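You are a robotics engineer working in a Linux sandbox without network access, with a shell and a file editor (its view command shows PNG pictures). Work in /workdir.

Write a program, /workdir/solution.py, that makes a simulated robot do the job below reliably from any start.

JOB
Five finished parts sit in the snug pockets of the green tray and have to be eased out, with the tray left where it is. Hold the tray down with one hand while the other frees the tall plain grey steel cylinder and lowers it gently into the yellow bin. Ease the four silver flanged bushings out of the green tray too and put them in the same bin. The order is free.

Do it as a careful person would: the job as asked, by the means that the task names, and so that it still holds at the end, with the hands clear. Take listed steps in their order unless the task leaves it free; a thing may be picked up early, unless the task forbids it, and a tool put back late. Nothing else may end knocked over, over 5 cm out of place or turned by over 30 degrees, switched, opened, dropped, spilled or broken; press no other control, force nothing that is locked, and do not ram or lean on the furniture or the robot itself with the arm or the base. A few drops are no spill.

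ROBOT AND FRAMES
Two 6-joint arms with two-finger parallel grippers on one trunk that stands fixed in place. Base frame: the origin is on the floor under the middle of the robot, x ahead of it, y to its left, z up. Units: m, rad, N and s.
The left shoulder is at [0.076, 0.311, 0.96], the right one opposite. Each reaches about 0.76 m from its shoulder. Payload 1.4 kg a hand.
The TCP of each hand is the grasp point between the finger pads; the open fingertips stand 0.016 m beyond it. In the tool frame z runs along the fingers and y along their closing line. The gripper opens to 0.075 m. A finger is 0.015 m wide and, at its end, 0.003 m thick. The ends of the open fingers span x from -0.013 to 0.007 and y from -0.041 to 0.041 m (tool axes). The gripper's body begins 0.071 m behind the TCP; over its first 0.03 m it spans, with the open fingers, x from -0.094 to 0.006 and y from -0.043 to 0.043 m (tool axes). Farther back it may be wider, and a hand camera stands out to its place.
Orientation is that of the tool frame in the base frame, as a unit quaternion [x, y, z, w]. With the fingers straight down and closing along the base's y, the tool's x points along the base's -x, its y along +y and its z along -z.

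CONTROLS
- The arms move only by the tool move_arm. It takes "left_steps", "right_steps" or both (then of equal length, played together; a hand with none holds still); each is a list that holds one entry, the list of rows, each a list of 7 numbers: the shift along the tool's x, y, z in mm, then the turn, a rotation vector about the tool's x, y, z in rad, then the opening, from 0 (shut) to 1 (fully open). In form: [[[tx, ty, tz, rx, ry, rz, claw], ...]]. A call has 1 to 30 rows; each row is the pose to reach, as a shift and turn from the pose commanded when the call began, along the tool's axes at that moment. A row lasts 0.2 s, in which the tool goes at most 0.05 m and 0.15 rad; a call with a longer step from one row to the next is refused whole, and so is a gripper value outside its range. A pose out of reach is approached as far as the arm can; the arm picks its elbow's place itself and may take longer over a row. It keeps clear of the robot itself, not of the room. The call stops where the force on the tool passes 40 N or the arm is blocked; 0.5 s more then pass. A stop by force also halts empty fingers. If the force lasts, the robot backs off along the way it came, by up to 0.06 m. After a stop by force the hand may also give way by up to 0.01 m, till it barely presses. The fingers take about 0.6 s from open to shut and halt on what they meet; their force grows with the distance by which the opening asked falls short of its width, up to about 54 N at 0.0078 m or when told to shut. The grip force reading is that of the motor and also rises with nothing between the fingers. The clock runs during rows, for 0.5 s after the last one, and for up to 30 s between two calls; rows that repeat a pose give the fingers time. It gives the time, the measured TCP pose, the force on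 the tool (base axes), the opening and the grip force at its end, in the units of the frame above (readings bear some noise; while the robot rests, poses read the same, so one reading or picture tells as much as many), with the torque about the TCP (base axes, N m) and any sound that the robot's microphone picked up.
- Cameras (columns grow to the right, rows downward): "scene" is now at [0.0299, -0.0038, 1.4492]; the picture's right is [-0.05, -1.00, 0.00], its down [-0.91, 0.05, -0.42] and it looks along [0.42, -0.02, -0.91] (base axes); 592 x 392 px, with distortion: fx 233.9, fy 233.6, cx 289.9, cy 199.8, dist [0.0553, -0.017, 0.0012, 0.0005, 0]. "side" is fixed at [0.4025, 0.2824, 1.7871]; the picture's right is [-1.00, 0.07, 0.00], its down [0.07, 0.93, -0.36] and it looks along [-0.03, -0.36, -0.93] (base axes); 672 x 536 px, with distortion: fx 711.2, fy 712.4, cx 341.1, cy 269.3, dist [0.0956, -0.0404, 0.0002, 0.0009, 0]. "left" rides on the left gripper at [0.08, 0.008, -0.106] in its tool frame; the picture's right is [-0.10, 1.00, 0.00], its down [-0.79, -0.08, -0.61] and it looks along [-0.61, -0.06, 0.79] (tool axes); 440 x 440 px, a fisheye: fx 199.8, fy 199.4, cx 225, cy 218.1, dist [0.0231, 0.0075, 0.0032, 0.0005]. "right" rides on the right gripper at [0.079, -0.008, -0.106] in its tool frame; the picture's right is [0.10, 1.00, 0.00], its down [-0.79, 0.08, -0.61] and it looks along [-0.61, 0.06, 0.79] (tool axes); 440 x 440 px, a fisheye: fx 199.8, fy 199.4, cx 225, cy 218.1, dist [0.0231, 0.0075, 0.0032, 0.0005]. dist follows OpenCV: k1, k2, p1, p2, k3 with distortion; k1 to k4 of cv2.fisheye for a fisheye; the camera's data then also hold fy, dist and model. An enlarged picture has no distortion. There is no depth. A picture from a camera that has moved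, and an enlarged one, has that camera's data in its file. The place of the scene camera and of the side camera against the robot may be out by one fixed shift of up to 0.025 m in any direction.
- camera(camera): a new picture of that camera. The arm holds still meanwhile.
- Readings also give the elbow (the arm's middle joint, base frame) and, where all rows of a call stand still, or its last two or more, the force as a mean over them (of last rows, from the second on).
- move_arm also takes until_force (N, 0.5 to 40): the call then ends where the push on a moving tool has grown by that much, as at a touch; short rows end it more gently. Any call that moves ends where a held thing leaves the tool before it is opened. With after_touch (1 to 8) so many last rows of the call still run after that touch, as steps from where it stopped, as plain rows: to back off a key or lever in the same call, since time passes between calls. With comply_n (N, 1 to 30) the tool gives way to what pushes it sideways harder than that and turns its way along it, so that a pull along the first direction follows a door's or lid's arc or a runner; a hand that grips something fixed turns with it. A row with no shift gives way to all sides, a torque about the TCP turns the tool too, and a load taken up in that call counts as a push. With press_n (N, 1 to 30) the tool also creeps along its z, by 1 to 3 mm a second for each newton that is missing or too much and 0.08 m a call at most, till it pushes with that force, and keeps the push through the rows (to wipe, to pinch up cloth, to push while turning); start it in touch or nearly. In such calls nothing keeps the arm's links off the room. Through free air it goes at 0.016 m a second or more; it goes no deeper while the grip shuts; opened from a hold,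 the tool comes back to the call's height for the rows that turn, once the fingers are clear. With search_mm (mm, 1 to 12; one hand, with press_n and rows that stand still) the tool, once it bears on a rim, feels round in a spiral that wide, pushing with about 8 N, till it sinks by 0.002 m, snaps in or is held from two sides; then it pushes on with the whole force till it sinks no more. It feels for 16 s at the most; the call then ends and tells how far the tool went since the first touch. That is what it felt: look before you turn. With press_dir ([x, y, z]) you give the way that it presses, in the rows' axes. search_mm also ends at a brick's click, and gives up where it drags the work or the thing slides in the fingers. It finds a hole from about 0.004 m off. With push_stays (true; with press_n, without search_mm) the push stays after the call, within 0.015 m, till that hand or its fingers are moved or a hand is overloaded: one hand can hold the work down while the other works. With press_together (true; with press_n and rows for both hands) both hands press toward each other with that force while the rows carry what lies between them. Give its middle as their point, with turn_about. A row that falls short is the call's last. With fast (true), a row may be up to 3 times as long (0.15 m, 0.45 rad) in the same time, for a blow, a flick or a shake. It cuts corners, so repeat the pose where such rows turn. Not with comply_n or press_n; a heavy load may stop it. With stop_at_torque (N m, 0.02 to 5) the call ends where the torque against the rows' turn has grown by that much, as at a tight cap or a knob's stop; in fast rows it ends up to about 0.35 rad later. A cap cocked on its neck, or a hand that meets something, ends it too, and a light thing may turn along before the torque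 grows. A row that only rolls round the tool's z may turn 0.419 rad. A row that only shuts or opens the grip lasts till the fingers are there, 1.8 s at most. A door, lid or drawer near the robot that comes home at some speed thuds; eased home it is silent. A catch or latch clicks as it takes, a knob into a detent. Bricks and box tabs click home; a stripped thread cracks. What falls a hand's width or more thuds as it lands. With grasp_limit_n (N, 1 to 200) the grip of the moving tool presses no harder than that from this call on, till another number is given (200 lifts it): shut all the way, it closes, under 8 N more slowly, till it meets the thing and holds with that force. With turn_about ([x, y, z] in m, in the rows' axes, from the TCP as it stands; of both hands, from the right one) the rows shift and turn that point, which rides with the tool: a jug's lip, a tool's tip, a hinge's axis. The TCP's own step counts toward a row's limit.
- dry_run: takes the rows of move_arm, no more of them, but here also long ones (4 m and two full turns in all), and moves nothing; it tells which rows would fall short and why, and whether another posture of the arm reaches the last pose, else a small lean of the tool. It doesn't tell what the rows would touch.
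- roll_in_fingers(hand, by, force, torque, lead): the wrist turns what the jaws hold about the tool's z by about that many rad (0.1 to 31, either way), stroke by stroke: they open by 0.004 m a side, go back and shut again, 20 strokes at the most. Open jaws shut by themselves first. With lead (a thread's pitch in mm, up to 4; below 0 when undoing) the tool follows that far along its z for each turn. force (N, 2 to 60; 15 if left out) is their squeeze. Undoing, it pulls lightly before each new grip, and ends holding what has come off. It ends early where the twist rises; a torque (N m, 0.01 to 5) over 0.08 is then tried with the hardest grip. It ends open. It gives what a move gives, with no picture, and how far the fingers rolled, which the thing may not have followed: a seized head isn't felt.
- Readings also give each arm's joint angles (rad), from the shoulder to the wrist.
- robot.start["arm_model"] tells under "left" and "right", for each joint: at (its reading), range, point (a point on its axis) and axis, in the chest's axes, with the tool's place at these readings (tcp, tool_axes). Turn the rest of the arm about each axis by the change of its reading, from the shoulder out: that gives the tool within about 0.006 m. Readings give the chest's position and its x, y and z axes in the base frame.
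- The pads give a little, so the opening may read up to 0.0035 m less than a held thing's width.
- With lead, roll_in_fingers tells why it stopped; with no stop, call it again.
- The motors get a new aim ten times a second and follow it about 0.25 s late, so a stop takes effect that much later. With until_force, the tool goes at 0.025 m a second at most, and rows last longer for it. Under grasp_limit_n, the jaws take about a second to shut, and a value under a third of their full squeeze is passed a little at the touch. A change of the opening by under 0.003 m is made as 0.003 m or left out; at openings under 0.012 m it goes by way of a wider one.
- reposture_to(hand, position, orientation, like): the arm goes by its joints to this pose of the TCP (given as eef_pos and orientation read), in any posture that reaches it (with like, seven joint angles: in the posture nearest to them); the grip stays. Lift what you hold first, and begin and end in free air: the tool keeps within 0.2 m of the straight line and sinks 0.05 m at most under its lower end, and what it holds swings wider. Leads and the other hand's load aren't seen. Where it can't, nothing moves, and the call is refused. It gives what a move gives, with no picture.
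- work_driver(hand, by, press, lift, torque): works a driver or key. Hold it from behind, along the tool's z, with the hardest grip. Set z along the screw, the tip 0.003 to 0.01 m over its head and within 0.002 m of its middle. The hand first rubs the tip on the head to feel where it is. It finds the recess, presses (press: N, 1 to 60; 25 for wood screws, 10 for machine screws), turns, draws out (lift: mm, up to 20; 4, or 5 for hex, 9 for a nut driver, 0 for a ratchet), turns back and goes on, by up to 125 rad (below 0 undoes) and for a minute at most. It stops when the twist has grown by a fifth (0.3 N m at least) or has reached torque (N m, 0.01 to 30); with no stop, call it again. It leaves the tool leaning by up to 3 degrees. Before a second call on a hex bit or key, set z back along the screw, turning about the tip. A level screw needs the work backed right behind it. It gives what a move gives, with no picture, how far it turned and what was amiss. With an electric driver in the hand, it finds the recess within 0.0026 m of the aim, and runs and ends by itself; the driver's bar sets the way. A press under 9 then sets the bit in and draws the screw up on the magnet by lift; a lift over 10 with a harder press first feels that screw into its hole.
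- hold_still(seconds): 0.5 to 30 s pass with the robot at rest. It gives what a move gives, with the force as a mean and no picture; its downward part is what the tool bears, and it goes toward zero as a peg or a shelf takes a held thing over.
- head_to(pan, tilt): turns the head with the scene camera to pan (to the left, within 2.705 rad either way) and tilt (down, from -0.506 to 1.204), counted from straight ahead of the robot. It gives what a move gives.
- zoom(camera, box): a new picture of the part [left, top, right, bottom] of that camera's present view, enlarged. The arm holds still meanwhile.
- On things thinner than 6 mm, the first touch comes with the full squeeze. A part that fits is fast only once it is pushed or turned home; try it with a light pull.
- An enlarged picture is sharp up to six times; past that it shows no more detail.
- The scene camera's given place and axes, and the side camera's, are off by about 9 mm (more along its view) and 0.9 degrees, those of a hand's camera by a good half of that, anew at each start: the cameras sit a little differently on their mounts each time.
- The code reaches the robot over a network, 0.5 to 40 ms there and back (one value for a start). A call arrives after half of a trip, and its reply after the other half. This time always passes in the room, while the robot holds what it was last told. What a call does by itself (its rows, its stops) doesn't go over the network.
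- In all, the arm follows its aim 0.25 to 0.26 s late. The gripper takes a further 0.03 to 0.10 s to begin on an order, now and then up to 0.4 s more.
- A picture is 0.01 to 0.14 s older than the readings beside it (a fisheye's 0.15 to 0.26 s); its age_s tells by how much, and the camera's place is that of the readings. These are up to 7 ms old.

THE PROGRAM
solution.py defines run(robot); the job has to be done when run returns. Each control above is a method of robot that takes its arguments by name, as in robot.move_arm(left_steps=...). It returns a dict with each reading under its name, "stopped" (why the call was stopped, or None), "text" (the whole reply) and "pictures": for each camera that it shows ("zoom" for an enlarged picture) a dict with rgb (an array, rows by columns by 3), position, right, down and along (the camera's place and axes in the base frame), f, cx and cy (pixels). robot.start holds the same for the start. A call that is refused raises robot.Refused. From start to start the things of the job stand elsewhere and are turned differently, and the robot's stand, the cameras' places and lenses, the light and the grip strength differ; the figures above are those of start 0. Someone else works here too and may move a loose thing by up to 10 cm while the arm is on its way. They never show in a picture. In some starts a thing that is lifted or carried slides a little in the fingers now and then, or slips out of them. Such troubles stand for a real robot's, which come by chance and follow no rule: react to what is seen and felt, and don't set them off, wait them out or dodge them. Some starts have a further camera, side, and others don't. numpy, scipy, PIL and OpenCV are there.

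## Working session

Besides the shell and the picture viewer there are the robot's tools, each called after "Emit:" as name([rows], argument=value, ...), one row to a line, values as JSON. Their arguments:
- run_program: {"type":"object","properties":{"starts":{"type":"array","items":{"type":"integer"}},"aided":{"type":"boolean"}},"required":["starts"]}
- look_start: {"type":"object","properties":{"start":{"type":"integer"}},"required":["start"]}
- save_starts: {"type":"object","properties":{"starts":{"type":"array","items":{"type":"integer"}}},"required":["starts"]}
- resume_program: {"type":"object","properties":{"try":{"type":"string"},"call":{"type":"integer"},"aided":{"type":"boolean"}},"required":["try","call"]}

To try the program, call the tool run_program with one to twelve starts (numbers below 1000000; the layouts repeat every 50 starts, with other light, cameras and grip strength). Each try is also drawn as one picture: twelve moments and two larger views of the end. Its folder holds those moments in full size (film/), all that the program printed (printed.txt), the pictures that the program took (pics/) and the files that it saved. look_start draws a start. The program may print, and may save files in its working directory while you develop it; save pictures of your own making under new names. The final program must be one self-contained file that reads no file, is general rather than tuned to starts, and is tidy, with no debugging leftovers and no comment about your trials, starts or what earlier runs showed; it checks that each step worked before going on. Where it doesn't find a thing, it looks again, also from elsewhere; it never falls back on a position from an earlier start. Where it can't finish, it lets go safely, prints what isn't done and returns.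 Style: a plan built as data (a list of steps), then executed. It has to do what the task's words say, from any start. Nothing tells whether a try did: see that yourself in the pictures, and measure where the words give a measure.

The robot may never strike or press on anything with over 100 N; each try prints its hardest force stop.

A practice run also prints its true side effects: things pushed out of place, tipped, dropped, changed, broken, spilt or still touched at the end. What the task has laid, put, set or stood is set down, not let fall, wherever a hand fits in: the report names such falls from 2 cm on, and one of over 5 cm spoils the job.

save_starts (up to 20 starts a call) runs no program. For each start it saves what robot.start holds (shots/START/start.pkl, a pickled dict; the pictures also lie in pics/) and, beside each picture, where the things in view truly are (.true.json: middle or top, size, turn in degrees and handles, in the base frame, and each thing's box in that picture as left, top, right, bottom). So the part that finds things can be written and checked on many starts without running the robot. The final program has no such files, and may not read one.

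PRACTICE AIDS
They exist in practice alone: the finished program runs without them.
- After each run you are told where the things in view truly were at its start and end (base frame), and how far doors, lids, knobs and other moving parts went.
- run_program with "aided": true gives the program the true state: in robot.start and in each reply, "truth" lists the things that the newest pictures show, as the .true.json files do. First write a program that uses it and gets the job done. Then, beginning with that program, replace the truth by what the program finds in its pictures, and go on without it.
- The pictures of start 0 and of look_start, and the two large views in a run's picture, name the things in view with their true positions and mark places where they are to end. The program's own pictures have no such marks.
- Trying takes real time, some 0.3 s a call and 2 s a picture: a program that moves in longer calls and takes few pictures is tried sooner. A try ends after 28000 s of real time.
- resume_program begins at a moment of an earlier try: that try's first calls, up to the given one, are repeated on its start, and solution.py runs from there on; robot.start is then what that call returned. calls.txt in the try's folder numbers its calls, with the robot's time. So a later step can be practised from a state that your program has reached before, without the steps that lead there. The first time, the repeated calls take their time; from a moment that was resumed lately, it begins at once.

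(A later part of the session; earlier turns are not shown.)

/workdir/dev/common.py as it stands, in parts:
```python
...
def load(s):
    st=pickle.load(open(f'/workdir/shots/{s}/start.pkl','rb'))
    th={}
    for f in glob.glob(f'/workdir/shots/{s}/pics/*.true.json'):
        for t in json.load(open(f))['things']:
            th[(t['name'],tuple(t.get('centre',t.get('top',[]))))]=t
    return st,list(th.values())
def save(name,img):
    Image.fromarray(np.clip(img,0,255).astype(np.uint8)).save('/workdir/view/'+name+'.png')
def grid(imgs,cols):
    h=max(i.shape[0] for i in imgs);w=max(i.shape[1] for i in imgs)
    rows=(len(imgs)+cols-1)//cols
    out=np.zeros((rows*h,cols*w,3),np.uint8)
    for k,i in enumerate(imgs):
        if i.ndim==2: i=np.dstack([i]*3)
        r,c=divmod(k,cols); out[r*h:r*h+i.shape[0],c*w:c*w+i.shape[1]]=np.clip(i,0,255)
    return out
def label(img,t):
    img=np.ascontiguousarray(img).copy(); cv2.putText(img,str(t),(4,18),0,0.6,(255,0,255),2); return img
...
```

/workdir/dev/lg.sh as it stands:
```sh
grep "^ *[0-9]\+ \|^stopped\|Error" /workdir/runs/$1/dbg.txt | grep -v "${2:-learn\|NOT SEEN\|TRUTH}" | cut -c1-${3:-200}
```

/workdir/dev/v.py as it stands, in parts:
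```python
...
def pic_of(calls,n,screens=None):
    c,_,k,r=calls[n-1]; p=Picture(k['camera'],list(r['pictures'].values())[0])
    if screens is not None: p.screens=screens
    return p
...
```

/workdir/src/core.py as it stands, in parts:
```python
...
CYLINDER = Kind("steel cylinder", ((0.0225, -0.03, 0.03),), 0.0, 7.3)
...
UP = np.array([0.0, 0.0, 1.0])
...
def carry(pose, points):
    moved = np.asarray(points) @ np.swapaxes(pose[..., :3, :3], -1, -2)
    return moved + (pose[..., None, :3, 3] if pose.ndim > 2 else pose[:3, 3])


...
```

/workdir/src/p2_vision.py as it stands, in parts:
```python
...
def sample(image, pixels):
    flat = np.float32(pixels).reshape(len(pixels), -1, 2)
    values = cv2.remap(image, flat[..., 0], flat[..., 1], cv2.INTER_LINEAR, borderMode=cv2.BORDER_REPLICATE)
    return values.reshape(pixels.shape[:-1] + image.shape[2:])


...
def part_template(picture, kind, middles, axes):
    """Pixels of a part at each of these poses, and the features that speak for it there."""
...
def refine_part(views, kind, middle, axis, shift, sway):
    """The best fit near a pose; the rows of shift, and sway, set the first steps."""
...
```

Emit:
run_program(starts=[62,34,33,38,42,44], aided=true)

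```text
start 62: the program ran to its end; ended at 1297 s after 547 calls; force stops 0; side effects: spare blank was dropped, not set down; picture: runs/026_start62/film.png
truly, at the start (base frame, m): pocket tray middle [0.302, 0.363, 0.723], turned -45.0 degrees; steel blank middle [0.338, 0.291, 0.749], turned -45.0 degrees; parts bin middle [0.506, 0.064, 0.777], turned -45.0 degrees; flanged bushing middle [0.266, 0.363, 0.732], turned -45.0 degrees; flanged bushing middle [0.302, 0.398, 0.732], turned -45.0 degrees; flanged bushing middle [0.338, 0.363, 0.732], turned -45.0 degrees; flanged bushing middle [0.266, 0.434, 0.732], turned -45.0 degrees
truly, at the end (base frame, m): pocket tray middle [0.301, 0.354, 0.723], turned -46.0 degrees; steel blank middle [0.518, 0.038, 0.749], turned -94.0 degrees; parts bin middle [0.507, 0.062, 0.777], turned -45.0 degrees; flanged bushing middle [0.434, 0.042, 0.732], turned 176.0 degrees; flanged bushing middle [0.54, 0.121, 0.732], turned -53.0 degrees; flanged bushing middle [0.48, 0.087, 0.732], turned -98.0 degrees; flanged bushing middle [0.464, -0.009, 0.732], turned -63.0 degrees; reject tray middle [0.158, 0.7, 0.735], turned -45.0 degrees
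truly, parts that move: bench scale tare button slides from 0 (shut) to 2 (open) mm: -0 at the start, -0 to -0 on the way, -0 at the end; gauge lifting lever turns from 0 (shut) to 60 (open) degrees: 0 at the start, 0 to 0 on the way, 0 at the end; gauge power button slides from 0 (shut) to 3 (open) mm: -0 at the start, -0 to -0 on the way, -0 at the end; gauge plunger slides from 0 (shut) to 21 (open) mm: -0 at the start, -0 to -0 on the way, -0 at the end
put part 1 of 5 into the bin: the steel cylinder slipped out of the left hand
put part 1 of 5 into the bin: the steel cylinder slipped out of the right hand
put part 1 of 5 into the bin: the steel cylinder is not to be seen
put part 3 of 5 into the bin: the flanged bushing slipped out of the left hand
All five parts are in the bin.

start 34: the program ran to its end; ended at 649 s after 302 calls; force stops 0; side effects: none; picture: runs/026_start34/film.png
truly, at the start (base frame, m): pocket tray middle [0.252, 0.413, 0.723], turned -45.0 degrees; steel blank middle [0.287, 0.342, 0.749], turned -45.0 degrees; parts bin middle [0.487, 0.066, 0.777], turned -158.0 degrees; flanged bushing middle [0.216, 0.413, 0.732], turned -45.0 degrees; flanged bushing middle [0.252, 0.449, 0.732], turned -45.0 degrees; flanged bushing middle [0.287, 0.413, 0.732], turned -45.0 degrees; flanged bushing middle [0.216, 0.484, 0.732], turned -45.0 degrees; marker pen middle [0.549, 0.512, 0.724], turned -37.0 degrees
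truly, at the end (base frame, m): pocket tray middle [0.25, 0.405, 0.723], turned -46.0 degrees; steel blank middle [0.479, 0.152, 0.749], turned -65.0 degrees; parts bin middle [0.487, 0.066, 0.777], turned -158.0 degrees; flanged bushing middle [0.463, 0.005, 0.732], turned 34.0 degrees; flanged bushing middle [0.441, 0.081, 0.732], turned -142.0 degrees; flanged bushing middle [0.494, 0.05, 0.732], turned -171.0 degrees; flanged bushing middle [0.495, 0.1, 0.732], turned -100.0 degrees; reject tray middle [0.108, 0.75, 0.735], turned -45.0 degrees
truly, parts that move: bench scale tare button slides from 0 (shut) to 2 (open) mm: -0 at the start, -0 to -0 on the way, -0 at the end; gauge lifting lever turns from 0 (shut) to 60 (open) degrees: 0 at the start, 0 to 0 on the way, 0 at the end; gauge power button slides from 0 (shut) to 3 (open) mm: -0 at the start, -0 to -0 on the way, -0 at the end; gauge plunger slides from 0 (shut) to 21 (open) mm: -0 at the start, -0 to -0 on the way, -0 at the end
put part 1 of 5 into the bin: the right arm stopped short: stopped in row 18 (right hand): the arm was blocked; the commanded pose is now the measured one
put part 4 of 5 into the bin: the flanged bushing slipped out of the left hand
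All five parts are in the bin.

start 33: the program ran to its end; ended at 513 s after 269 calls; force stops 0; side effects: none; picture: runs/026_start33/film.png
truly, at the start (base frame, m): pocket tray middle [0.52, 0.079, 0.723], turned -90.0 degrees; steel blank middle [0.495, 0.003, 0.749], turned -90.0 degrees; parts bin middle [0.438, -0.132, 0.777], turned -97.0 degrees; flanged bushing middle [0.495, 0.104, 0.732], turned -90.0 degrees; flanged bushing middle [0.545, 0.104, 0.732], turned -90.0 degrees; flanged bushing middle [0.545, 0.054, 0.732], turned -90.0 degrees; flanged bushing middle [0.545, 0.155, 0.732], turned -90.0 degrees
truly, at the end (base frame, m): pocket tray middle [0.517, 0.08, 0.723], turned -90.0 degrees; steel blank middle [0.472, -0.134, 0.749], turned -1.0 degrees; parts bin middle [0.438, -0.132, 0.777], turned -97.0 degrees; flanged bushing middle [0.391, -0.168, 0.732], turned -70.0 degrees; flanged bushing middle [0.401, -0.083, 0.732], turned -129.0 degrees; flanged bushing middle [0.363, -0.122, 0.732], turned -122.0 degrees; flanged bushing middle [0.425, -0.133, 0.732], turned -81.0 degrees
truly, parts that move: bench scale tare button slides from 0 (shut) to 2 (open) mm: -0 at the start, -0 to -0 on the way, -0 at the end; gauge lifting lever turns from 0 (shut) to 60 (open) degrees: 0 at the start, 0 to 0 on the way, 0 at the end; gauge plunger slides from 0 (shut) to 21 (open) mm: -0 at the start, -0 to -0 on the way, -0 at the end
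put part 1 of 5 into the bin: the bin has been moved
put part 1 of 5 into the bin: the bin has been moved
All five parts are in the bin.

start 38: the program ran to its end; ended at 602 s after 305 calls; force stops 0; side effects: none; picture: runs/026_start38/film.png
truly, at the start (base frame, m): pocket tray middle [0.57, 0.171, 0.723], turned -90.0 degrees; steel blank middle [0.545, 0.095, 0.749], turned -90.0 degrees; parts bin middle [0.485, -0.263, 0.777], turned -167.0 degrees; flanged bushing middle [0.545, 0.196, 0.732], turned -90.0 degrees; flanged bushing middle [0.595, 0.196, 0.732], turned -90.0 degrees; flanged bushing middle [0.595, 0.146, 0.732], turned -90.0 degrees; flanged bushing middle [0.595, 0.247, 0.732], turned -90.0 degrees
truly, at the end (base frame, m): pocket tray middle [0.568, 0.17, 0.723], turned -90.0 degrees; steel blank middle [0.543, -0.411, 0.749], turned 103.0 degrees; parts bin middle [0.521, -0.324, 0.777], turned -167.0 degrees; flanged bushing middle [0.539, -0.287, 0.732], turned 153.0 degrees; flanged bushing middle [0.476, -0.303, 0.732], turned -100.0 degrees; flanged bushing middle [0.528, -0.239, 0.732], turned -77.0 degrees; flanged bushing middle [0.525, -0.341, 0.732], turned 164.0 degrees
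truly, parts that move: bench scale tare button slides from 0 (shut) to 2 (open) mm: -0 at the start, -0 to -0 on the way, -0 at the end; gauge lifting lever turns from 0 (shut) to 60 (open) degrees: 0 at the start, 0 to 0 on the way, 0 at the end; gauge plunger slides from 0 (shut) to 21 (open) mm: -0 at the start, -0 to -0 on the way, -0 at the end; gauge power button slides from 0 (shut) to 3 (open) mm: -0 at the start, -0 to -0 on the way, -0 at the end
put part 1 of 5 into the bin: the bin has been moved
All five parts are in the bin.

start 42: the program ran to its end; ended at 767 s after 391 calls; force stops 0; side effects: none; picture: runs/026_start42/film.png
truly, at the start (base frame, m): pocket tray middle [0.57, -0.023, 0.723], turned -90.0 degrees; steel blank middle [0.545, -0.099, 0.749], turned -90.0 degrees; parts bin middle [0.482, -0.378, 0.777], turned 167.0 degrees; flanged bushing middle [0.545, 0.002, 0.732], turned -90.0 degrees; flanged bushing middle [0.595, 0.002, 0.732], turned -90.0 degrees; flanged bushing middle [0.595, -0.048, 0.732], turned -90.0 degrees; flanged bushing middle [0.595, 0.053, 0.732], turned -90.0 degrees
truly, at the end (base frame, m): pocket tray middle [0.569, -0.021, 0.723], turned -90.0 degrees; steel blank middle [0.461, -0.461, 0.749], turned 75.0 degrees; parts bin middle [0.482, -0.378, 0.777], turned 167.0 degrees; flanged bushing middle [0.462, -0.391, 0.732], turned -127.0 degrees; flanged bushing middle [0.522, -0.303, 0.732], turned -95.0 degrees; flanged bushing middle [0.477, -0.327, 0.732], turned -138.0 degrees; flanged bushing middle [0.506, -0.371, 0.732], turned 134.0 degrees
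truly, parts that move: bench scale tare button slides from 0 (shut) to 2 (open) mm: -0 at the start, -0 to -0 on the way, -0 at the end; gauge lifting lever turns from 0 (shut) to 60 (open) degrees: 0 at the start, 0 to 0 on the way, 0 at the end; gauge power button slides from 0 (shut) to 3 (open) mm: -0 at the start, -0 to -0 on the way, -0 at the end; gauge plunger slides from 0 (shut) to 21 (open) mm: -0 at the start, -0 to -0 on the way, -0 at the end
put part 3 of 5 into the bin: the flanged bushing slipped out of the right hand
put part 3 of 5 into the bin: the bin has been moved
put part 3 of 5 into the bin: the bin has been moved
put part 4 of 5 into the bin: the flanged bushing slipped out of the right hand
put part 4 of 5 into the bin: the flanged bushing slipped out of the right hand
All five parts are in the bin.

start 44: the program ran to its end; ended at 572 s after 276 calls; force stops 0; side effects: none; picture: runs/026_start44/film.png
truly, at the start (base frame, m): pocket tray middle [0.293, 0.372, 0.723], turned -45.0 degrees; steel blank middle [0.328, 0.301, 0.749], turned -45.0 degrees; parts bin middle [0.528, 0.049, 0.777], turned 17.0 degrees; flanged bushing middle [0.257, 0.372, 0.732], turned -45.0 degrees; flanged bushing middle [0.293, 0.408, 0.732], turned -45.0 degrees; flanged bushing middle [0.328, 0.372, 0.732], turned -45.0 degrees; flanged bushing middle [0.257, 0.443, 0.732], turned -45.0 degrees
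truly, at the end (base frame, m): pocket tray middle [0.292, 0.368, 0.723], turned -46.0 degrees; steel blank middle [0.548, 0.006, 0.749], turned -57.0 degrees; parts bin middle [0.527, 0.05, 0.777], turned 17.0 degrees; flanged bushing middle [0.496, 0.022, 0.732], turned -98.0 degrees; flanged bushing middle [0.549, 0.109, 0.732], turned -88.0 degrees; flanged bushing middle [0.48, 0.084, 0.732], turned -34.0 degrees; flanged bushing middle [0.505, 0.126, 0.732], turned 166.0 degrees; reject tray middle [0.149, 0.709, 0.735], turned -45.0 degrees
truly, parts that move: bench scale tare button slides from 0 (shut) to 2 (open) mm: -0 at the start, -0 to -0 on the way, -0 at the end; gauge lifting lever turns from 0 (shut) to 60 (open) degrees: 0 at the start, 0 to 0 on the way, 0 at the end; gauge power button slides from 0 (shut) to 3 (open) mm: -0 at the start, -0 to -0 on the way, -0 at the end; gauge plunger slides from 0 (shut) to 21 (open) mm: -0 at the start, -0 to -0 on the way, -0 at the end
put part 1 of 5 into the bin: the right arm stopped short: stopped in row 18 (right hand): the arm was blocked; the commanded pose is now the measured one
All five parts are in the bin.
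```

View /workdir/runs/026_start62/film.png

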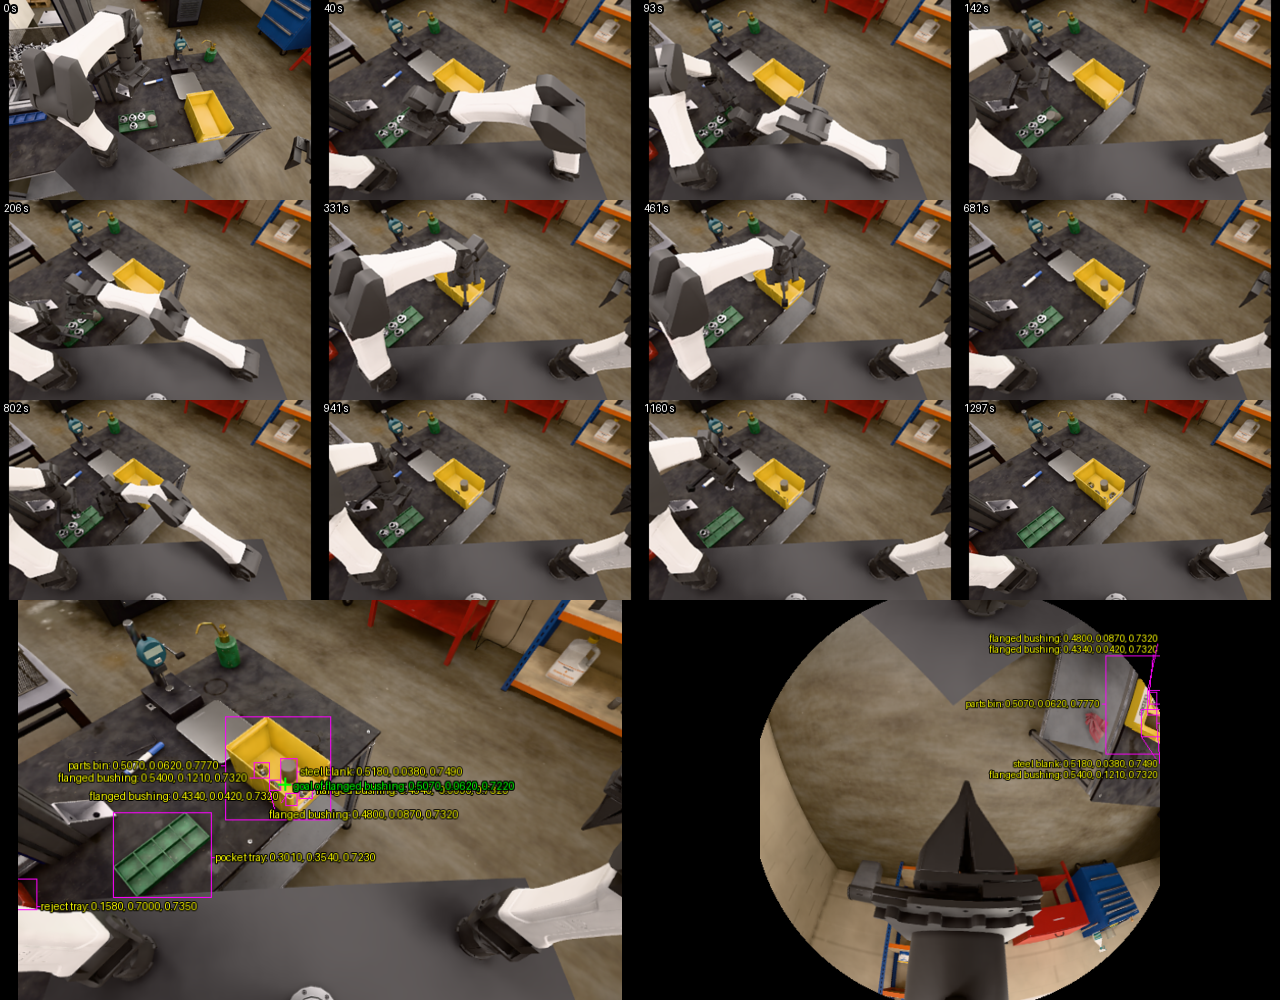

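```bash
cd /workdir/dev; bash lg.sh 026_start62 "learn\|NOT SEEN\|refine" 170 | head -120
```

```text
  2    TRUTH ('poc', (0.302, 0.363, 0.723), -45.0, 0)
  2    TRUTH ('ste', (0.338, 0.291, 0.749), None, 0)
  2    TRUTH ('par', (0.506, 0.064, 0.777), -45.0, 0)
  2    TRUTH ('fla', (0.266, 0.363, 0.732), None, 0)
  2    TRUTH ('fla', (0.302, 0.398, 0.732), None, 0)
  2    TRUTH ('fla', (0.338, 0.363, 0.732), None, 0)
  2    TRUTH ('fla', (0.266, 0.434, 0.732), None, 0)
 13  travel left t 14.6 err [-0.5 -0.4 -0.2] gap 0.075
 16  travel left t 18.9 err [ 0.1  1.4 -0.1] gap 0.075
 19  travel left t 29.1 err [-0.1 -0.4 -1.2] gap 0.075
 21  travel right t 36.0 err [-0.4  0.1 -0.1] gap 0.075
 24  travel right t 40.0 err [ 0.6 -1.8 -5.2] gap 0.075
 26  travel right t 43.6 err [-0.8 -0.1  0.4] gap 0.075
 29  travel right t 52.2 err [ 0.4  0.  -0.4] gap 0.075
 30 ROUTE steel cylinder tray | right tray [ 25.2 -25.2   4. ] tilt 58 side -37 cost 11.3 | left tray [ 75.8 -25.2   4. ] tilt -20 side 0 cost 0.6 | left bin [ 0. 66.  4.
 35  travel right t 70.9 err [-0.1 -0.1  1.8] gap 0.0
 38   slide right z 82.7 err [-1.6 -2.7 -8.1] defl [ -2. -10.  -3.  -3.   3.   1.] F [0.2, -0.7, -0.7] gap 0.0
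 39   slide right z 42.7 err [-0.1 -0.5  1. ] defl [ -1.   5.   0. -10.   2.   2.] F [0.9, 1.8, 0.7] gap 0.0
 41   slide right z 22.7 err [0.3 0.2 1.2] defl [  0.   3.   4. -12.  -1.   2.] F [-0.1, -1.0, 1.1] gap 0.0
 45  travel left t 86.3 err [-0.5  0.3  0.8] gap 0.06
 48   slide left z 111.6 err [-0.2 -0.1 -0.2] defl [-0. -2.  1. -1.  1. -1.] F [1.4, -0.5, -0.7] gap 0.06
 49   slide left z 84.6 err [-2.  -0.3  0.2] defl [-0. -3. -0. -7.  1. -1.] F [-0.4, -0.9, 0.2] gap 0.06
 51   slide left z 46.6 err [-1.9 -0.2  0.2] defl [-2. -3.  0. -8.  3.  0.] F [-2.5, -0.4, 0.2] gap 0.06
 52   slide left z 46.6 err [-0.9 -0.3 -0.5] defl [ 1. -1. -2.  1. -2.  2.] F [2.2, 0.2, -0.6] gap 0.06
 54   slide left z 70.3 err [ 1.2 -0.1 -0.6] defl [  0. -24.  -5.  90. -26.   0.] F [2.7, 0.3, -7.3] gap 0.0444
 55 !! t: 100.3
stopped in row 7 (left hand): the held thing left the tool; the commanded pose is now the measured one
 57 SETBACK the steel cylinder slipped out of the left hand
 58   slide left z 128.1 err [0. 0. 0.] defl [-0.  0. -0.  0. -0.  0.] F [0.4, 0.4, -0.2] gap 0.0
 59   slide right z 82.7 err [ 0.2 -0.4 -3.7] defl [ 1. -8.  3.  0. -2.  2.] F [-0.3, -0.6, -0.8] gap 0.0
 61  travel left t 113.6 err [ 0.6 -0.4 -1. ] gap 0.0
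 64  travel right t 132.0 err [-0.4  0.5  0.2] gap 0.0
 65    TRUTH ('poc', (0.304, 0.36, 0.723), -45.0, 0)
 65    TRUTH ('ste', (0.339, 0.292, 0.754), None, 17)
 65    TRUTH ('fla', (0.268, 0.361, 0.732), None, 0)
 65    TRUTH ('fla', (0.303, 0.397, 0.732), None, 0)
 65    TRUTH ('fla', (0.339, 0.361, 0.732), None, 0)
 65    TRUTH ('fla', (0.267, 0.432, 0.732), None, 0)
 68  travel left t 141.8 err [-1.3 -0.3 -0.5] gap 0.075
 71  travel left t 147.1 err [ 0.5  0.2 -1.8] gap 0.075
 75  travel right t 160.1 err [-1.  -2.1 -1.3] gap 0.075
 79  travel right t 170.9 err [-0.4 -0.1 -0.3] gap 0.075
 79 FOUND steel cylinder tray [337.3 297.8 754.9] [ 72.9 -22.9  38.8] tilt 17 tray [301.4 365.3 716.1]
 80 ROUTE steel cylinder tray | left tray [-75.8 -25.2   4. ] tilt 15 side 0 cost 3.2 | right tray [ 81.5 -22.5  10. ] tilt 55 side -11 cost 7.9 | right bin [ 20.5 -33.  
 82  travel left t 183.6 err [-1.3 -0.5 -1.3] gap 0.0
 85   slide left z 80.5 err [-0.2  0.1  0.1] defl [-2.  1. -0. -1.  2.  2.] F [0.1, 0.7, 0.0] gap 0.0
 86   slide left z 40.5 err [-2.4 -1.4 -1.3] defl [ 1. -4. -4. -1. -1.  0.] F [-0.6, 0.4, -1.8] gap 0.0
 88   slide left z 40.5 err [1.5 0.8 0.6] defl [ 1.  2.  1.  3. -1. -2.] F [-3.9, -0.1, 2.1] gap 0.0
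 89   slide left z 20.5 err [-2.4 -1.4  1.1] defl [  0.   8.  -1. -16.   0.  -2.] F [-4.3, -1.3, 3.9] gap 0.0
 95  travel right t 206.1 err [0.  0.2 4. ] gap 0.068
 96    TRUTH ('ste', (0.338, 0.292, 0.754), None, 17)
 98   slide right z 119.4 err [ 0.8  0.4 -2. ] defl [-1. -6.  4.  3.  6. -2.] F [3.7, 8.8, -1.0] gap 0.068
 99   slide right z 92.4 err [0.7 0.1 3.6] defl [ 1.  4.  6. -8. -0.  3.] F [-0.9, -2.1, 0.0] gap 0.068
101   slide right z 54.4 err [-1.  -0.9 -1.2] defl [-1. -2.  2. -8.  0.  2.] F [-5.3, -10.0, 2.8] gap 0.068
102   slide right z 54.4 err [-1.2 -0.5 -0.3] defl [-2.  0.  1. -6.  3. -2.] F [3.2, 5.9, 0.3] gap 0.068
104   slide right z 78.5 err [-0.6 -1.4 -6.3] defl [  0. -56. -42. -83.   6.  -7.] F [-2.0, -5.0, -6.1] gap 0.0439
105   slide right z 119.4 err [-0.2 -0.6 -3. ] defl [  0. -54. -36. -91.   5.  -7.] F [-5.5, -11.5, -7.3] gap 0.0439
106    TRUTH ('poc', (0.304, 0.361, 0.723), -45.0, 0)
106    TRUTH ('ste', (0.336, 0.289, 0.813), None, 17)
108 !! t: 236.0
stopped in row 17 (right hand): the held thing left the tool; the commanded pose is now the measured one
110 SETBACK the steel cylinder slipped out of the right hand
111   slide left z 80.5 err [-0.7 -0.5  0.1] defl [-0.  2. -1. -3.  0.  4.] F [-4.1, -1.4, 1.0] gap 0.0
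112  travel left t 243.9 err [ 0.7 -0.2 -1.3] gap 0.0
114  travel right t 252.0 err [-0.   0.4 -0.2] gap 0.0
115    TRUTH ('ste', (0.518, 0.038, 0.749), None, 0)
115    TRUTH ('par', (0.507, 0.062, 0.777), -45.0, 0)
119  travel left t 263.7 err [-2.1  1.3 -0.9] gap 0.0746
123  travel left t 272.5 err [ 0.3 -0.1 -1.5] gap 0.0746
126  travel right t 280.6 err [ 0.2 -1.4 -0.8] gap 0.0746
130  travel right t 287.3 err [ 0.6 -0.  -0.1] gap 0.0746
132  travel left t 296.9 err [-0.3  0.9 -0.5] gap 0.0746
136  travel left t 306.1 err [ 0.5  0.5 -1.7] gap 0.0746
138  travel right t 312.7 err [ 0.6 -1.  -0.5] gap 0.0746
142  travel right t 319.4 err [0.3 0.3 0.1] gap 0.0746
144  travel left t 330.6 err [-1.9  1.8 -3.2] gap 0.0746
148  travel left t 339.1 err [-0.5  0.1 -1.5] gap 0.0746
150  travel right t 345.5 err [-1.2 -0.8 -1. ] gap 0.0746
154  travel right t 352.0 err [-0.9  0.1  0.5] gap 0.0746
156  travel left t 364.0 err [-0.5 -0.1  0.2] gap 0.0746
160  travel left t 372.6 err [ 0.3  0.3 -1.1] gap 0.0746
162  travel right t 379.4 err [-0.5 -1.8 -1.6] gap 0.0746
166  travel right t 385.9 err [-0.3  0.8  0. ] gap 0.0746
168  travel left t 394.4 err [-0.5  1.7 -1.5] gap 0.0746
172  travel left t 401.9 err [ 0.   0.  -1.2] gap 0.0746
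174  travel right t 408.6 err [-0.3 -1.2 -1. ] gap 0.0746
178  travel right t 415.3 err [ 0.5 -0.2  1. ] gap 0.0746
180  travel left t 426.6 err [-1.2  1.3 -2.2] gap 0.0746
184  travel left t 433.6 err [ 0.5  0.2 -1.3] gap 0.0746
186  travel right t 440.3 err [-0.2 -1.5 -2.4] gap 0.0746
190  travel right t 447.2 err [-0.2 -0.2  0.7] gap 0.0746
192  travel left t 461.3 err [-0.9  1.3  0.6] gap 0.0746
196  travel left t 470.3 err [ 0.6  0.6 -0.7] gap 0.0746
198  travel right t 476.9 err [-0.2 -1.3 -1.2] gap 0.0746
202  travel right t 483.5 err [-0.1 -0.2  0.5] gap 0.0746
205  travel left t 495.5 err [-1.2  1.9 -0.6] gap 0.0746
209  travel left t 502.9 err [ 0.2  0.8 -1.1] gap 0.0746
211  travel right t 510.4 err [ 1.  -0.2  1.7] gap 0.0746
215  travel right t 518.0 err [ 0.1 -0.3 -0.4] gap 0.0746
219  travel left t 535.1 err [ 0.7 -0.5  3.1] gap 0.0746
223  travel left t 545.5 err [ 0.2  0.1 -1. ] gap 0.0746
226  travel right t 552.8 err [ 0.  -0.3  0.6] gap 0.0746
230  travel right t 560.1 err [-0.4  0.1 -0.1] gap 0.0746
235  travel left t 575.1 err [-1.5  0.4 -1.6] gap 0.0746
239  travel left t 586.3 err [ 0.8 -0.1 -0.1] gap 0.0746
242  travel left t 601.3 err [0.7 1.1 1.1] gap 0.0746
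246  travel left t 610.9 err [ 0.1  0.2 -0.6] gap 0.0746
250  travel right t 619.9 err [-0.1 -0.2  1.7] gap 0.0746
254  travel right t 627.8 err [-0.2  0.5  0. ] gap 0.0746
258 SETBACK the steel cylinder is not to be seen
266  travel left t 657.5 err [-1.6  1.3 -1.2] gap 0.0746
270  travel left t 667.7 err [-0.3 -0.2 -0.9] gap 0.0746
272  travel right t 674.1 err [ 1.  -0.9  0.3] gap 0.0746
276  travel right t 681.1 err [-0.4  0.4  0.5] gap 0.0746
278  travel left t 690.7 err [ 0.1  0.4 -0.4] gap 0.0746
282  travel left t 699.6 err [ 0.2  0.4 -0.4] gap 0.0746
284  travel right t 706.1 err [ 0.  -0.7 -1. ] gap 0.0746
288  travel right t 712.8 err [-0.   0.8  0.3] gap 0.0746
290  travel left t 725.1 err [-0.9  1.5 -2.5] gap 0.0746
294  travel left t 734.2 err [ 0.6 -0.5 -0.5] gap 0.0746
```

```bash
cd /workdir/dev; grep "refine\|FOUND\|SETBACK" ../runs/026_start62/dbg.txt | awk '{ if ($2=="refine") { k=$1" "$3; if ($4>b[k]) {b[k]=$4; l[k]=$0}; if (!(k in o)) {o[k]=++n; ord[n]=k} } else {ord[++n]=n; l[n]=$0} } END {for(i=1;i<=n;i++) print l[ord[i]]}' | cut -c1-130; cat > pics.py <<'EOF'
from common import *
import sys
calls=pickle.load(open(f'/workdir/runs/{sys.argv[1]}/log.pkl','rb'))[1]; ims=[]; S=int(sys.argv[3]) if len(sys.argv)>3 else 330
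for n in eval(sys.argv[2]):
    c,_,k,r=calls[n-1]
    for name,p in r.get('pictures',{}).items():
        if c in('zoom','camera') or len(sys.argv)>4 and name==sys.argv[4]:
            im=p['rgb']; f=S/max(im.shape[:2]); ims.append(label(cv2.resize(im,None,fx=f,fy=f,interpolation=cv2.INTER_AREA),f"{n} {k.get('camera',name)}"))
save('a',grid(ims[:16],4))
EOF
python pics.py 026_start62 "[100,106,116,121,128,134,140,146,152,158,164,170]"
```

```text
 66    refine 1 0.66 [341.9 300.6 745.7] [-21.  19.  96.]
 79    refine 3 0.56 [337.3 297.8 754.9] [-21.  19.  96.]

 79 FOUND steel cylinder tray [337.3 297.8 754.9] [ 72.9 -22.9  38.8] tilt 17 tray [301.4 365.3 716.1]
116    refine 1 0.58 [525.   43.9 742.3] [ -1.   1. 100.]
130    refine 3 0.36 [517.7  42.9 754.7] [ -2.   0. 100.]
142    refine 1 0.56 [524.7  42.9 748.2] [ -1.   0. 100.]
154    refine 3 0.36 [521.2  42.6 751.5] [ -2.   1. 100.]
154    refine 1 0.54 [523.4  50.5 744.4] [ -0.  -1. 100.]
166    refine 3 0.27 [520.8  49.1 745.9] [ -1.  -1. 100.]
178    refine 1 0.32 [524.4  51.9 743.7] [-81. -57. -13.]
190    refine 1 0.39 [532.1  56.9 738.6] [ -3.  -4. 100.]
202    refine 3 0.33 [520.6  48.4 747.6] [ -2.  -2. 100.]
203    refine 1 0.50 [366.9  69.6 744. ] [-44.  -3.  90.]
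215    refine 3 0.35 [385.  85. 721.] [71. 70.  4.]
216    refine 1 0.42 [ 487.  -106.6  740.6] [-57.  15.  81.]
230    refine 3 0.20 [ 475.7 -112.9  748.8] [-81.  26.  52.]
231    refine 1 0.59 [580.6 240.2 742.5] [-46. -15.  88.]
239    refine 2 0.35 [573.3 236.4 742.7] [-56. -21.  80.]
240    refine 1 0.45 [639.4 -28.6 741.4] [-62.   6.  78.]
254    refine 2 0.27 [634.4 -28.1 747.2] [-60.   6.  80.]
255    refine 1 0.37 [386.2 -82.2 739.2] [65. 74. 18.]
256    refine 1 0.37 [343.8 283.  736. ] [-43. -32.  84.]
257    refine 1 0.34 [ 668.4 -206.9  740.3] [58. 79. 19.]
258    refine 1 0.32 [605.3 325.3 736.4] [-61. -28.  74.]

264    refine 1 0.58 [527.1  43.6 741.6] [ -1.   1. 100.]
276    refine 3 0.27 [526.2  48.9 744.7] [ -1.  -2. 100.]
288    refine 1 0.57 [530.2  48.4 743.8] [ -2.  -1. 100.]
300    refine 3 0.38 [525.4  47.4 748.2] [ -3.  -1. 100.]

300 FOUND steel cylinder bin [525.4  47.4 748.2] [23.  -8.2 32.4] tilt 2 tray [306.2 366.3 715.8]
386    refine 1 0.66 [267.  361.9 737.9] [ -0.  -5. 100.]
400    refine 3 0.53 [269.  364.9 732.3] [ -2.  -6. 100.]
```

View /workdir/view/a.png

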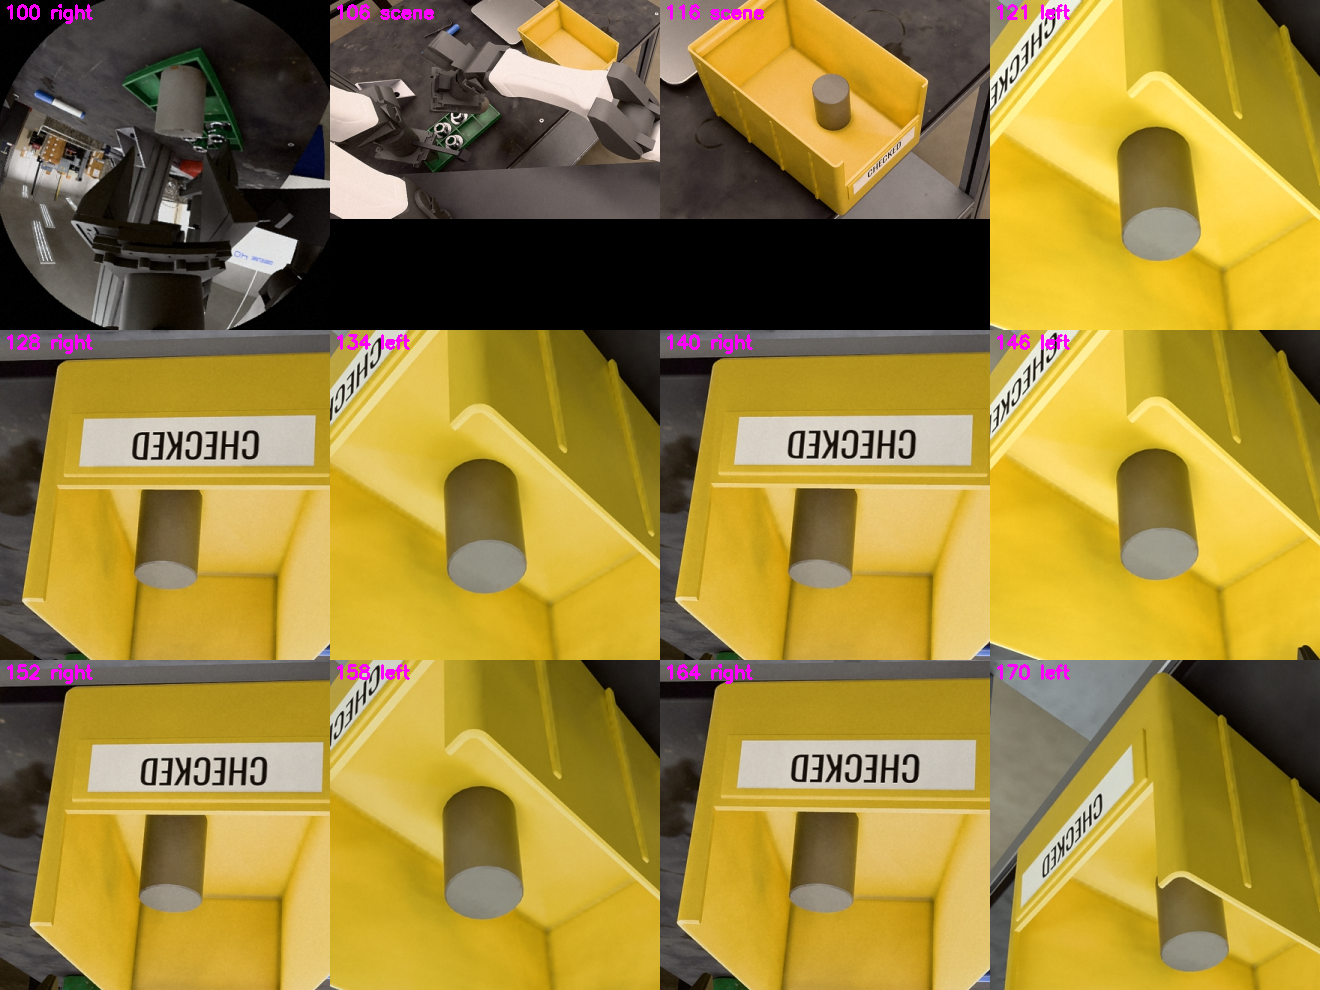

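```bash
cd /workdir/dev; cat > /tmp/a.py <<'EOF'
from v import *
calls=pickle.load(open('/workdir/runs/026_start62/log.pkl','rb'))[1]
for e in pickle.load(open('/workdir/runs/026_start62/loc.pkl','rb'))[:8]:
    views=[(pic_of(calls,n,s),c) for n,c,s in e['views']]
    if len(views)<3 or e['views'][0][0]<100: continue
    out=[]
    for v in views:
        h=refine_part([v],CYLINDER,np.array([.521,.044,.749]),UP,.004*np.eye(3),.05)
        px,w=part_template(v[0],CYLINDER,carry(inv(v[1]),np.array([h.middle])),np.array([h.axis])@v[1][:3,:3])
        c=(sample(v[0].features,px)*w).sum((0,1)); r,g,b=sample(v[0].rgb,px)[0][w[0,:,2]<0].T
        out.append('%.2f %.2f sat %.2f %s'%(c[0]+c[1],c[2],np.percentile((np.minimum(r,g)-b)/(np.maximum(r,g)+20),80),(h.middle*1000).round()))
    print([v[0] for v in e['views']],out)
import glob
for f in sorted(glob.glob('/workdir/runs/0[12]*/log.pkl')):
    if '025' in f or f<'/workdir/runs/016': continue
    cs=pickle.load(open(f,'rb'))[1]
    for i,(c,_,k,r) in enumerate(cs):
        if r.get('stopped') and ('left the tool' in r['stopped'] or '026' in f):
            h='left' if 'left_steps' in k else 'right'; print(f[14:25],i+1,len(k[h+'_steps'][0]),r['stopped'][:70],r[h+'_eef_pos'],r[h+'_contact_force'])
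EOF
PYTHONPATH=. python /tmp/a.py; grep -B6 -A22 "was blocked" ../runs/026_start44/dbg.txt | cut -c1-200 | head -50
```

```text
right_elbow: [0.1991, -0.1169, 1.1202]
right joints allow a turn about the tool's z of: [2.618, -1.396]
chest position: [0.0001, -0.0001, 0.9599]
chest axes: [[1.0, 0.0, -0.0001], [0.0, 1.0, -0.0001], [0.0001, 0.0001, 1.0]]
head pan, tilt: [-0.051, 1.051]
stops so far: 1
stopped in row 18 (right hand): the arm was blocked; the commanded pose is now the measured one
 59 SETBACK the right arm stopped short: stopped in row 18 (right hand): the arm was blocked; the commanded pose is now the measured one
 60   slide left z 79.5 err [-0.1  0.3 -0.8] defl [-2. -5.  0.  2.  0.  1.] F [1.5, 0.2, -0.2] gap 0.0
 61    TRUTH ('ste', (0.367, 0.237, 0.883), None, 1)
 61    TRUTH ('fla', (0.329, 0.372, 0.732), None, 0)
 61    learn scene tray True 143 0.93 news [ 5.5 -6.  -6.6] left [ 6.2 -5.5 -6.2] thing [ 0.1 -0.1  0. ]
 61    learn scene bin True 43 1.00 news [ 1.  -1.7  1.7] left [ 1.1 -1.4  1.7] thing [ 0. -0. -0.]
 63  travel right t 126.9 err [ 4.2 -0.2 -3.2] gap 0.0444
 64    TRUTH ('ste', (0.548, 0.009, 0.894), None, 7)
 64    learn scene tray True 143 0.93 news [ 6.  -4.7 -5.6] left [ 6.3 -4.3 -5.3] thing [ 0.1 -0.   0. ]
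 64    learn scene bin True 139 0.99 news [ 4.  -8.2  5.4] left [ 4.1 -8.   5.5] thing [ 0. -0.  0.]
 65    learn right bin True 80 1.00 news [2.8 1.  0.6] left [0.3 0.1 0. ] thing [-0.5 -0.2 -0.1]
 66   slide right z 197.1 err [ 1.8  0.4 -8.1] defl [ -1. -65. -31. -46.  67.  -3.] F [11.7, 3.7, -5.5] gap 0.0444
 67   slide right z 132.1 err [-0.4 -0.8 -6.5] defl [  0. -57. -41. -46.  64.   0.] F [-4.8, -1.7, -9.3] gap 0.0444
 68    TRUTH ('ste', (0.543, 0.007, 0.825), None, 7)
 68    learn right bin True 92 0.96 news [ 2.2  0.2 -0.4] left [ 0.1  0.2 -0. ] thing [-0.4 -0.2  0.4]
 69   slide right z 80.1 err [ 1.  -0.4 -1.8] defl [ -1. -50. -34. -49.  70.   1.] F [-4.7, -1.4, -7.3] gap 0.0444
 70    TRUTH ('ste', (0.542, 0.007, 0.779), None, 7)
 70    learn right bin True 78 0.90 news [ 0.6 -0.1  1.1] left [ 0.1 -0.1  0.1] thing [-0.1 -0.   0.1]
 71   slide right z 66.1 err [ 0.5 -0.2 -2.2] defl [ -0. -52. -35. -47.  64.  -0.] F [-8.3, -1.9, -7.1] gap 0.0444
 72   slide right z 56.1 err [1.4 0.5 0.5] defl [ -1. -51. -24. -58.  64.   3.] F [-3.2, -0.2, -7.1] gap 0.0444
 73   slide right z 52.1 err [1.1 0.  1.6] defl [ -0. -46. -31. -54.  64.  -1.] F [-9.8, -3.6, -7.6] gap 0.0444
 74   slide right z 48.1 err [2.3 0.8 3.4] defl [ -0. -42. -32. -49.  64.  -4.] F [-5.0, -2.0, -6.8] gap 0.0444
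 75   slide right z 44.1 err [5.6 2.7 7.5] defl [ -1. -42. -18. -52.  64.  -1.] F [3.7, 0.7, -6.9] gap 0.0444Traceback (most recent call last):
  File "/tmp/a.py", line 1, in <module>
    from v import *
  File "/workdir/dev/v.py", line 2, in <module>
    from common import *
  File "/workdir/dev/common.py", line 1, in <module>
    import pickle, json, glob, os, numpy as np, cv2
ModuleNotFoundError: No module named 'cv2'
```

```bash
cd /workdir/runs; for s in 33 42; do grep -B9 "has been moved" 026_start$s/dbg.txt | grep -v TRUTH| cut -c1-150; done
```

```text
 62    learn scene tray True 143 0.88 news [-10.7   1.1  -2.1] left [-10.8   0.9  -2.1] thing [0.1 0.  0. ]
 62    learn scene bin True 130 0.94 news [-1.4  3.  -0.7] left [-1.5  3.1 -0.4] thing [0. 0. 0.]
 63    learn right bin True 54 0.98 news [-3.2 -1.2  0.5] left [-0.7  0.5 -0.1] thing [-0.1 -0.1 -0.2]
 64   slide right z 195.8 err [-1.  -0.1 -1.5] defl [  1. -43. -31. -83. -29.   1.] F [-1.3, -1.0, -8.1] gap 0.0444
 65   slide right z 130.8 err [-4.  -0.4 -1.7] defl [ -1. -36. -40. -82. -27.   1.] F [-4.9, -1.6, -7.8] gap 0.0444
 66    learn right bin False 57 0.88 news [  2.4 -79.2  -0.4] left [  2.4 -79.2  -0.4] thing [0. 0. 0.]
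 66    learn right bin True 57 0.88 news [ 0.9  0.7 -0.4] left [ 0.5  0.1 -0.1] thing [-0.5  0.6 -0. ]
 66 SETBACK the bin has been moved
--
 68    learn scene tray True 151 0.93 news [-8.4  1.8 -1.7] left [-8.3  1.6 -1.7] thing [0. 0. 0.]
 68    learn scene bin False 132 0.75 news [-21.7  64.1  -4.7] left [-21.7  64.1  -4.7] thing [0. 0. 0.]
 68    learn scene bin False 153 0.85 news [-20.8  91.1  -1.9] left [-20.8  91.1  -1.9] thing [0. 0. 0.]
 68    learn scene bin False 153 0.85 news [-22.8  10.1  -1.9] left [-22.8  10.1  -1.9] thing [0. 0. 0.]
 68    NOT SEEN scene bin
 69    learn right tray True 56 0.61 news [-1.3  1.7 -0.8] left [ 0.3  1.4 -0.6] thing [-0. -0. -0.]
 69    learn right bin False 56 1.00 news [-1.3 80.6  0.2] left [-1.3 80.6  0.2] thing [0. 0. 0.]
 69    learn right bin False 56 1.00 news [-1.3 80.6  0.2] left [-1.3 80.6  0.2] thing [0. 0. 0.]
 69    learn right bin True 56 1.00 news [-0.7  0.1  0.2] left [-0.4 -0.   0. ] thing [-0.2 -0.3  0. ]
 69 SETBACK the bin has been moved
185    learn scene tray True 168 0.89 news [-1.1  3.8 -4.7] left [-1.3  3.7 -4.5] thing [-0. -0. -0.]
185    learn scene bin True 131 0.96 news [-1.1  4.8  2.5] left [-1.1  4.8  2.5] thing [-0. -0. -0.]
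186    learn right bin True 67 1.00 news [-3.2 -1.4  0.4] left [-0.2  0.5 -0.1] thing [ 0.   0.  -0.1]
187   slide right z 181.1 err [-2.2  1.3 -4.3] defl [ -1.  -7. -16.   7. -10.  -2.] F [3.4, -0.1, -0.7] gap 0.0269
188   slide right z 116.1 err [-1.1  1.2 -0.9] defl [-2. -6. -5. -0. -6.  1.] F [-2.3, 0.1, -2.9] gap 0.0269
189    learn right bin False 62 0.84 news [ -1.3 -36.1  -0.5] left [ -1.3 -36.1  -0.5] thing [0. 0. 0.]
189    learn right bin True 62 0.84 news [-1.6  0.4 -0.5] left [-1.5  0.1 -0. ] thing [-0.   0.3  0. ]
189 SETBACK the bin has been moved
190   slide right z 181.1 err [-1.6 -0.4 -3.1] defl [  2.  -6. -14.   8.  -7.  -1.] F [6.8, 0.1, -0.5] gap 0.0269
191    learn scene tray True 166 0.88 news [-5.7  5.  -5.4] left [-5.7  4.8 -5.3] thing [0.1 0.1 0. ]
191    learn scene bin False 126 0.95 news [ 0.5 39.7  0.7] left [ 0.5 39.7  0.7] thing [0. 0. 0.]
191    learn scene bin False 127 0.95 news [ 0.9 40.   0.5] left [ 0.9 40.   0.5] thing [0. 0. 0.]
191    learn scene bin True 127 0.95 news [0.3 2.2 0.5] left [0.6 2.9 0.5] thing [ 0.1  0.  -0. ]
191 SETBACK the bin has been moved
```

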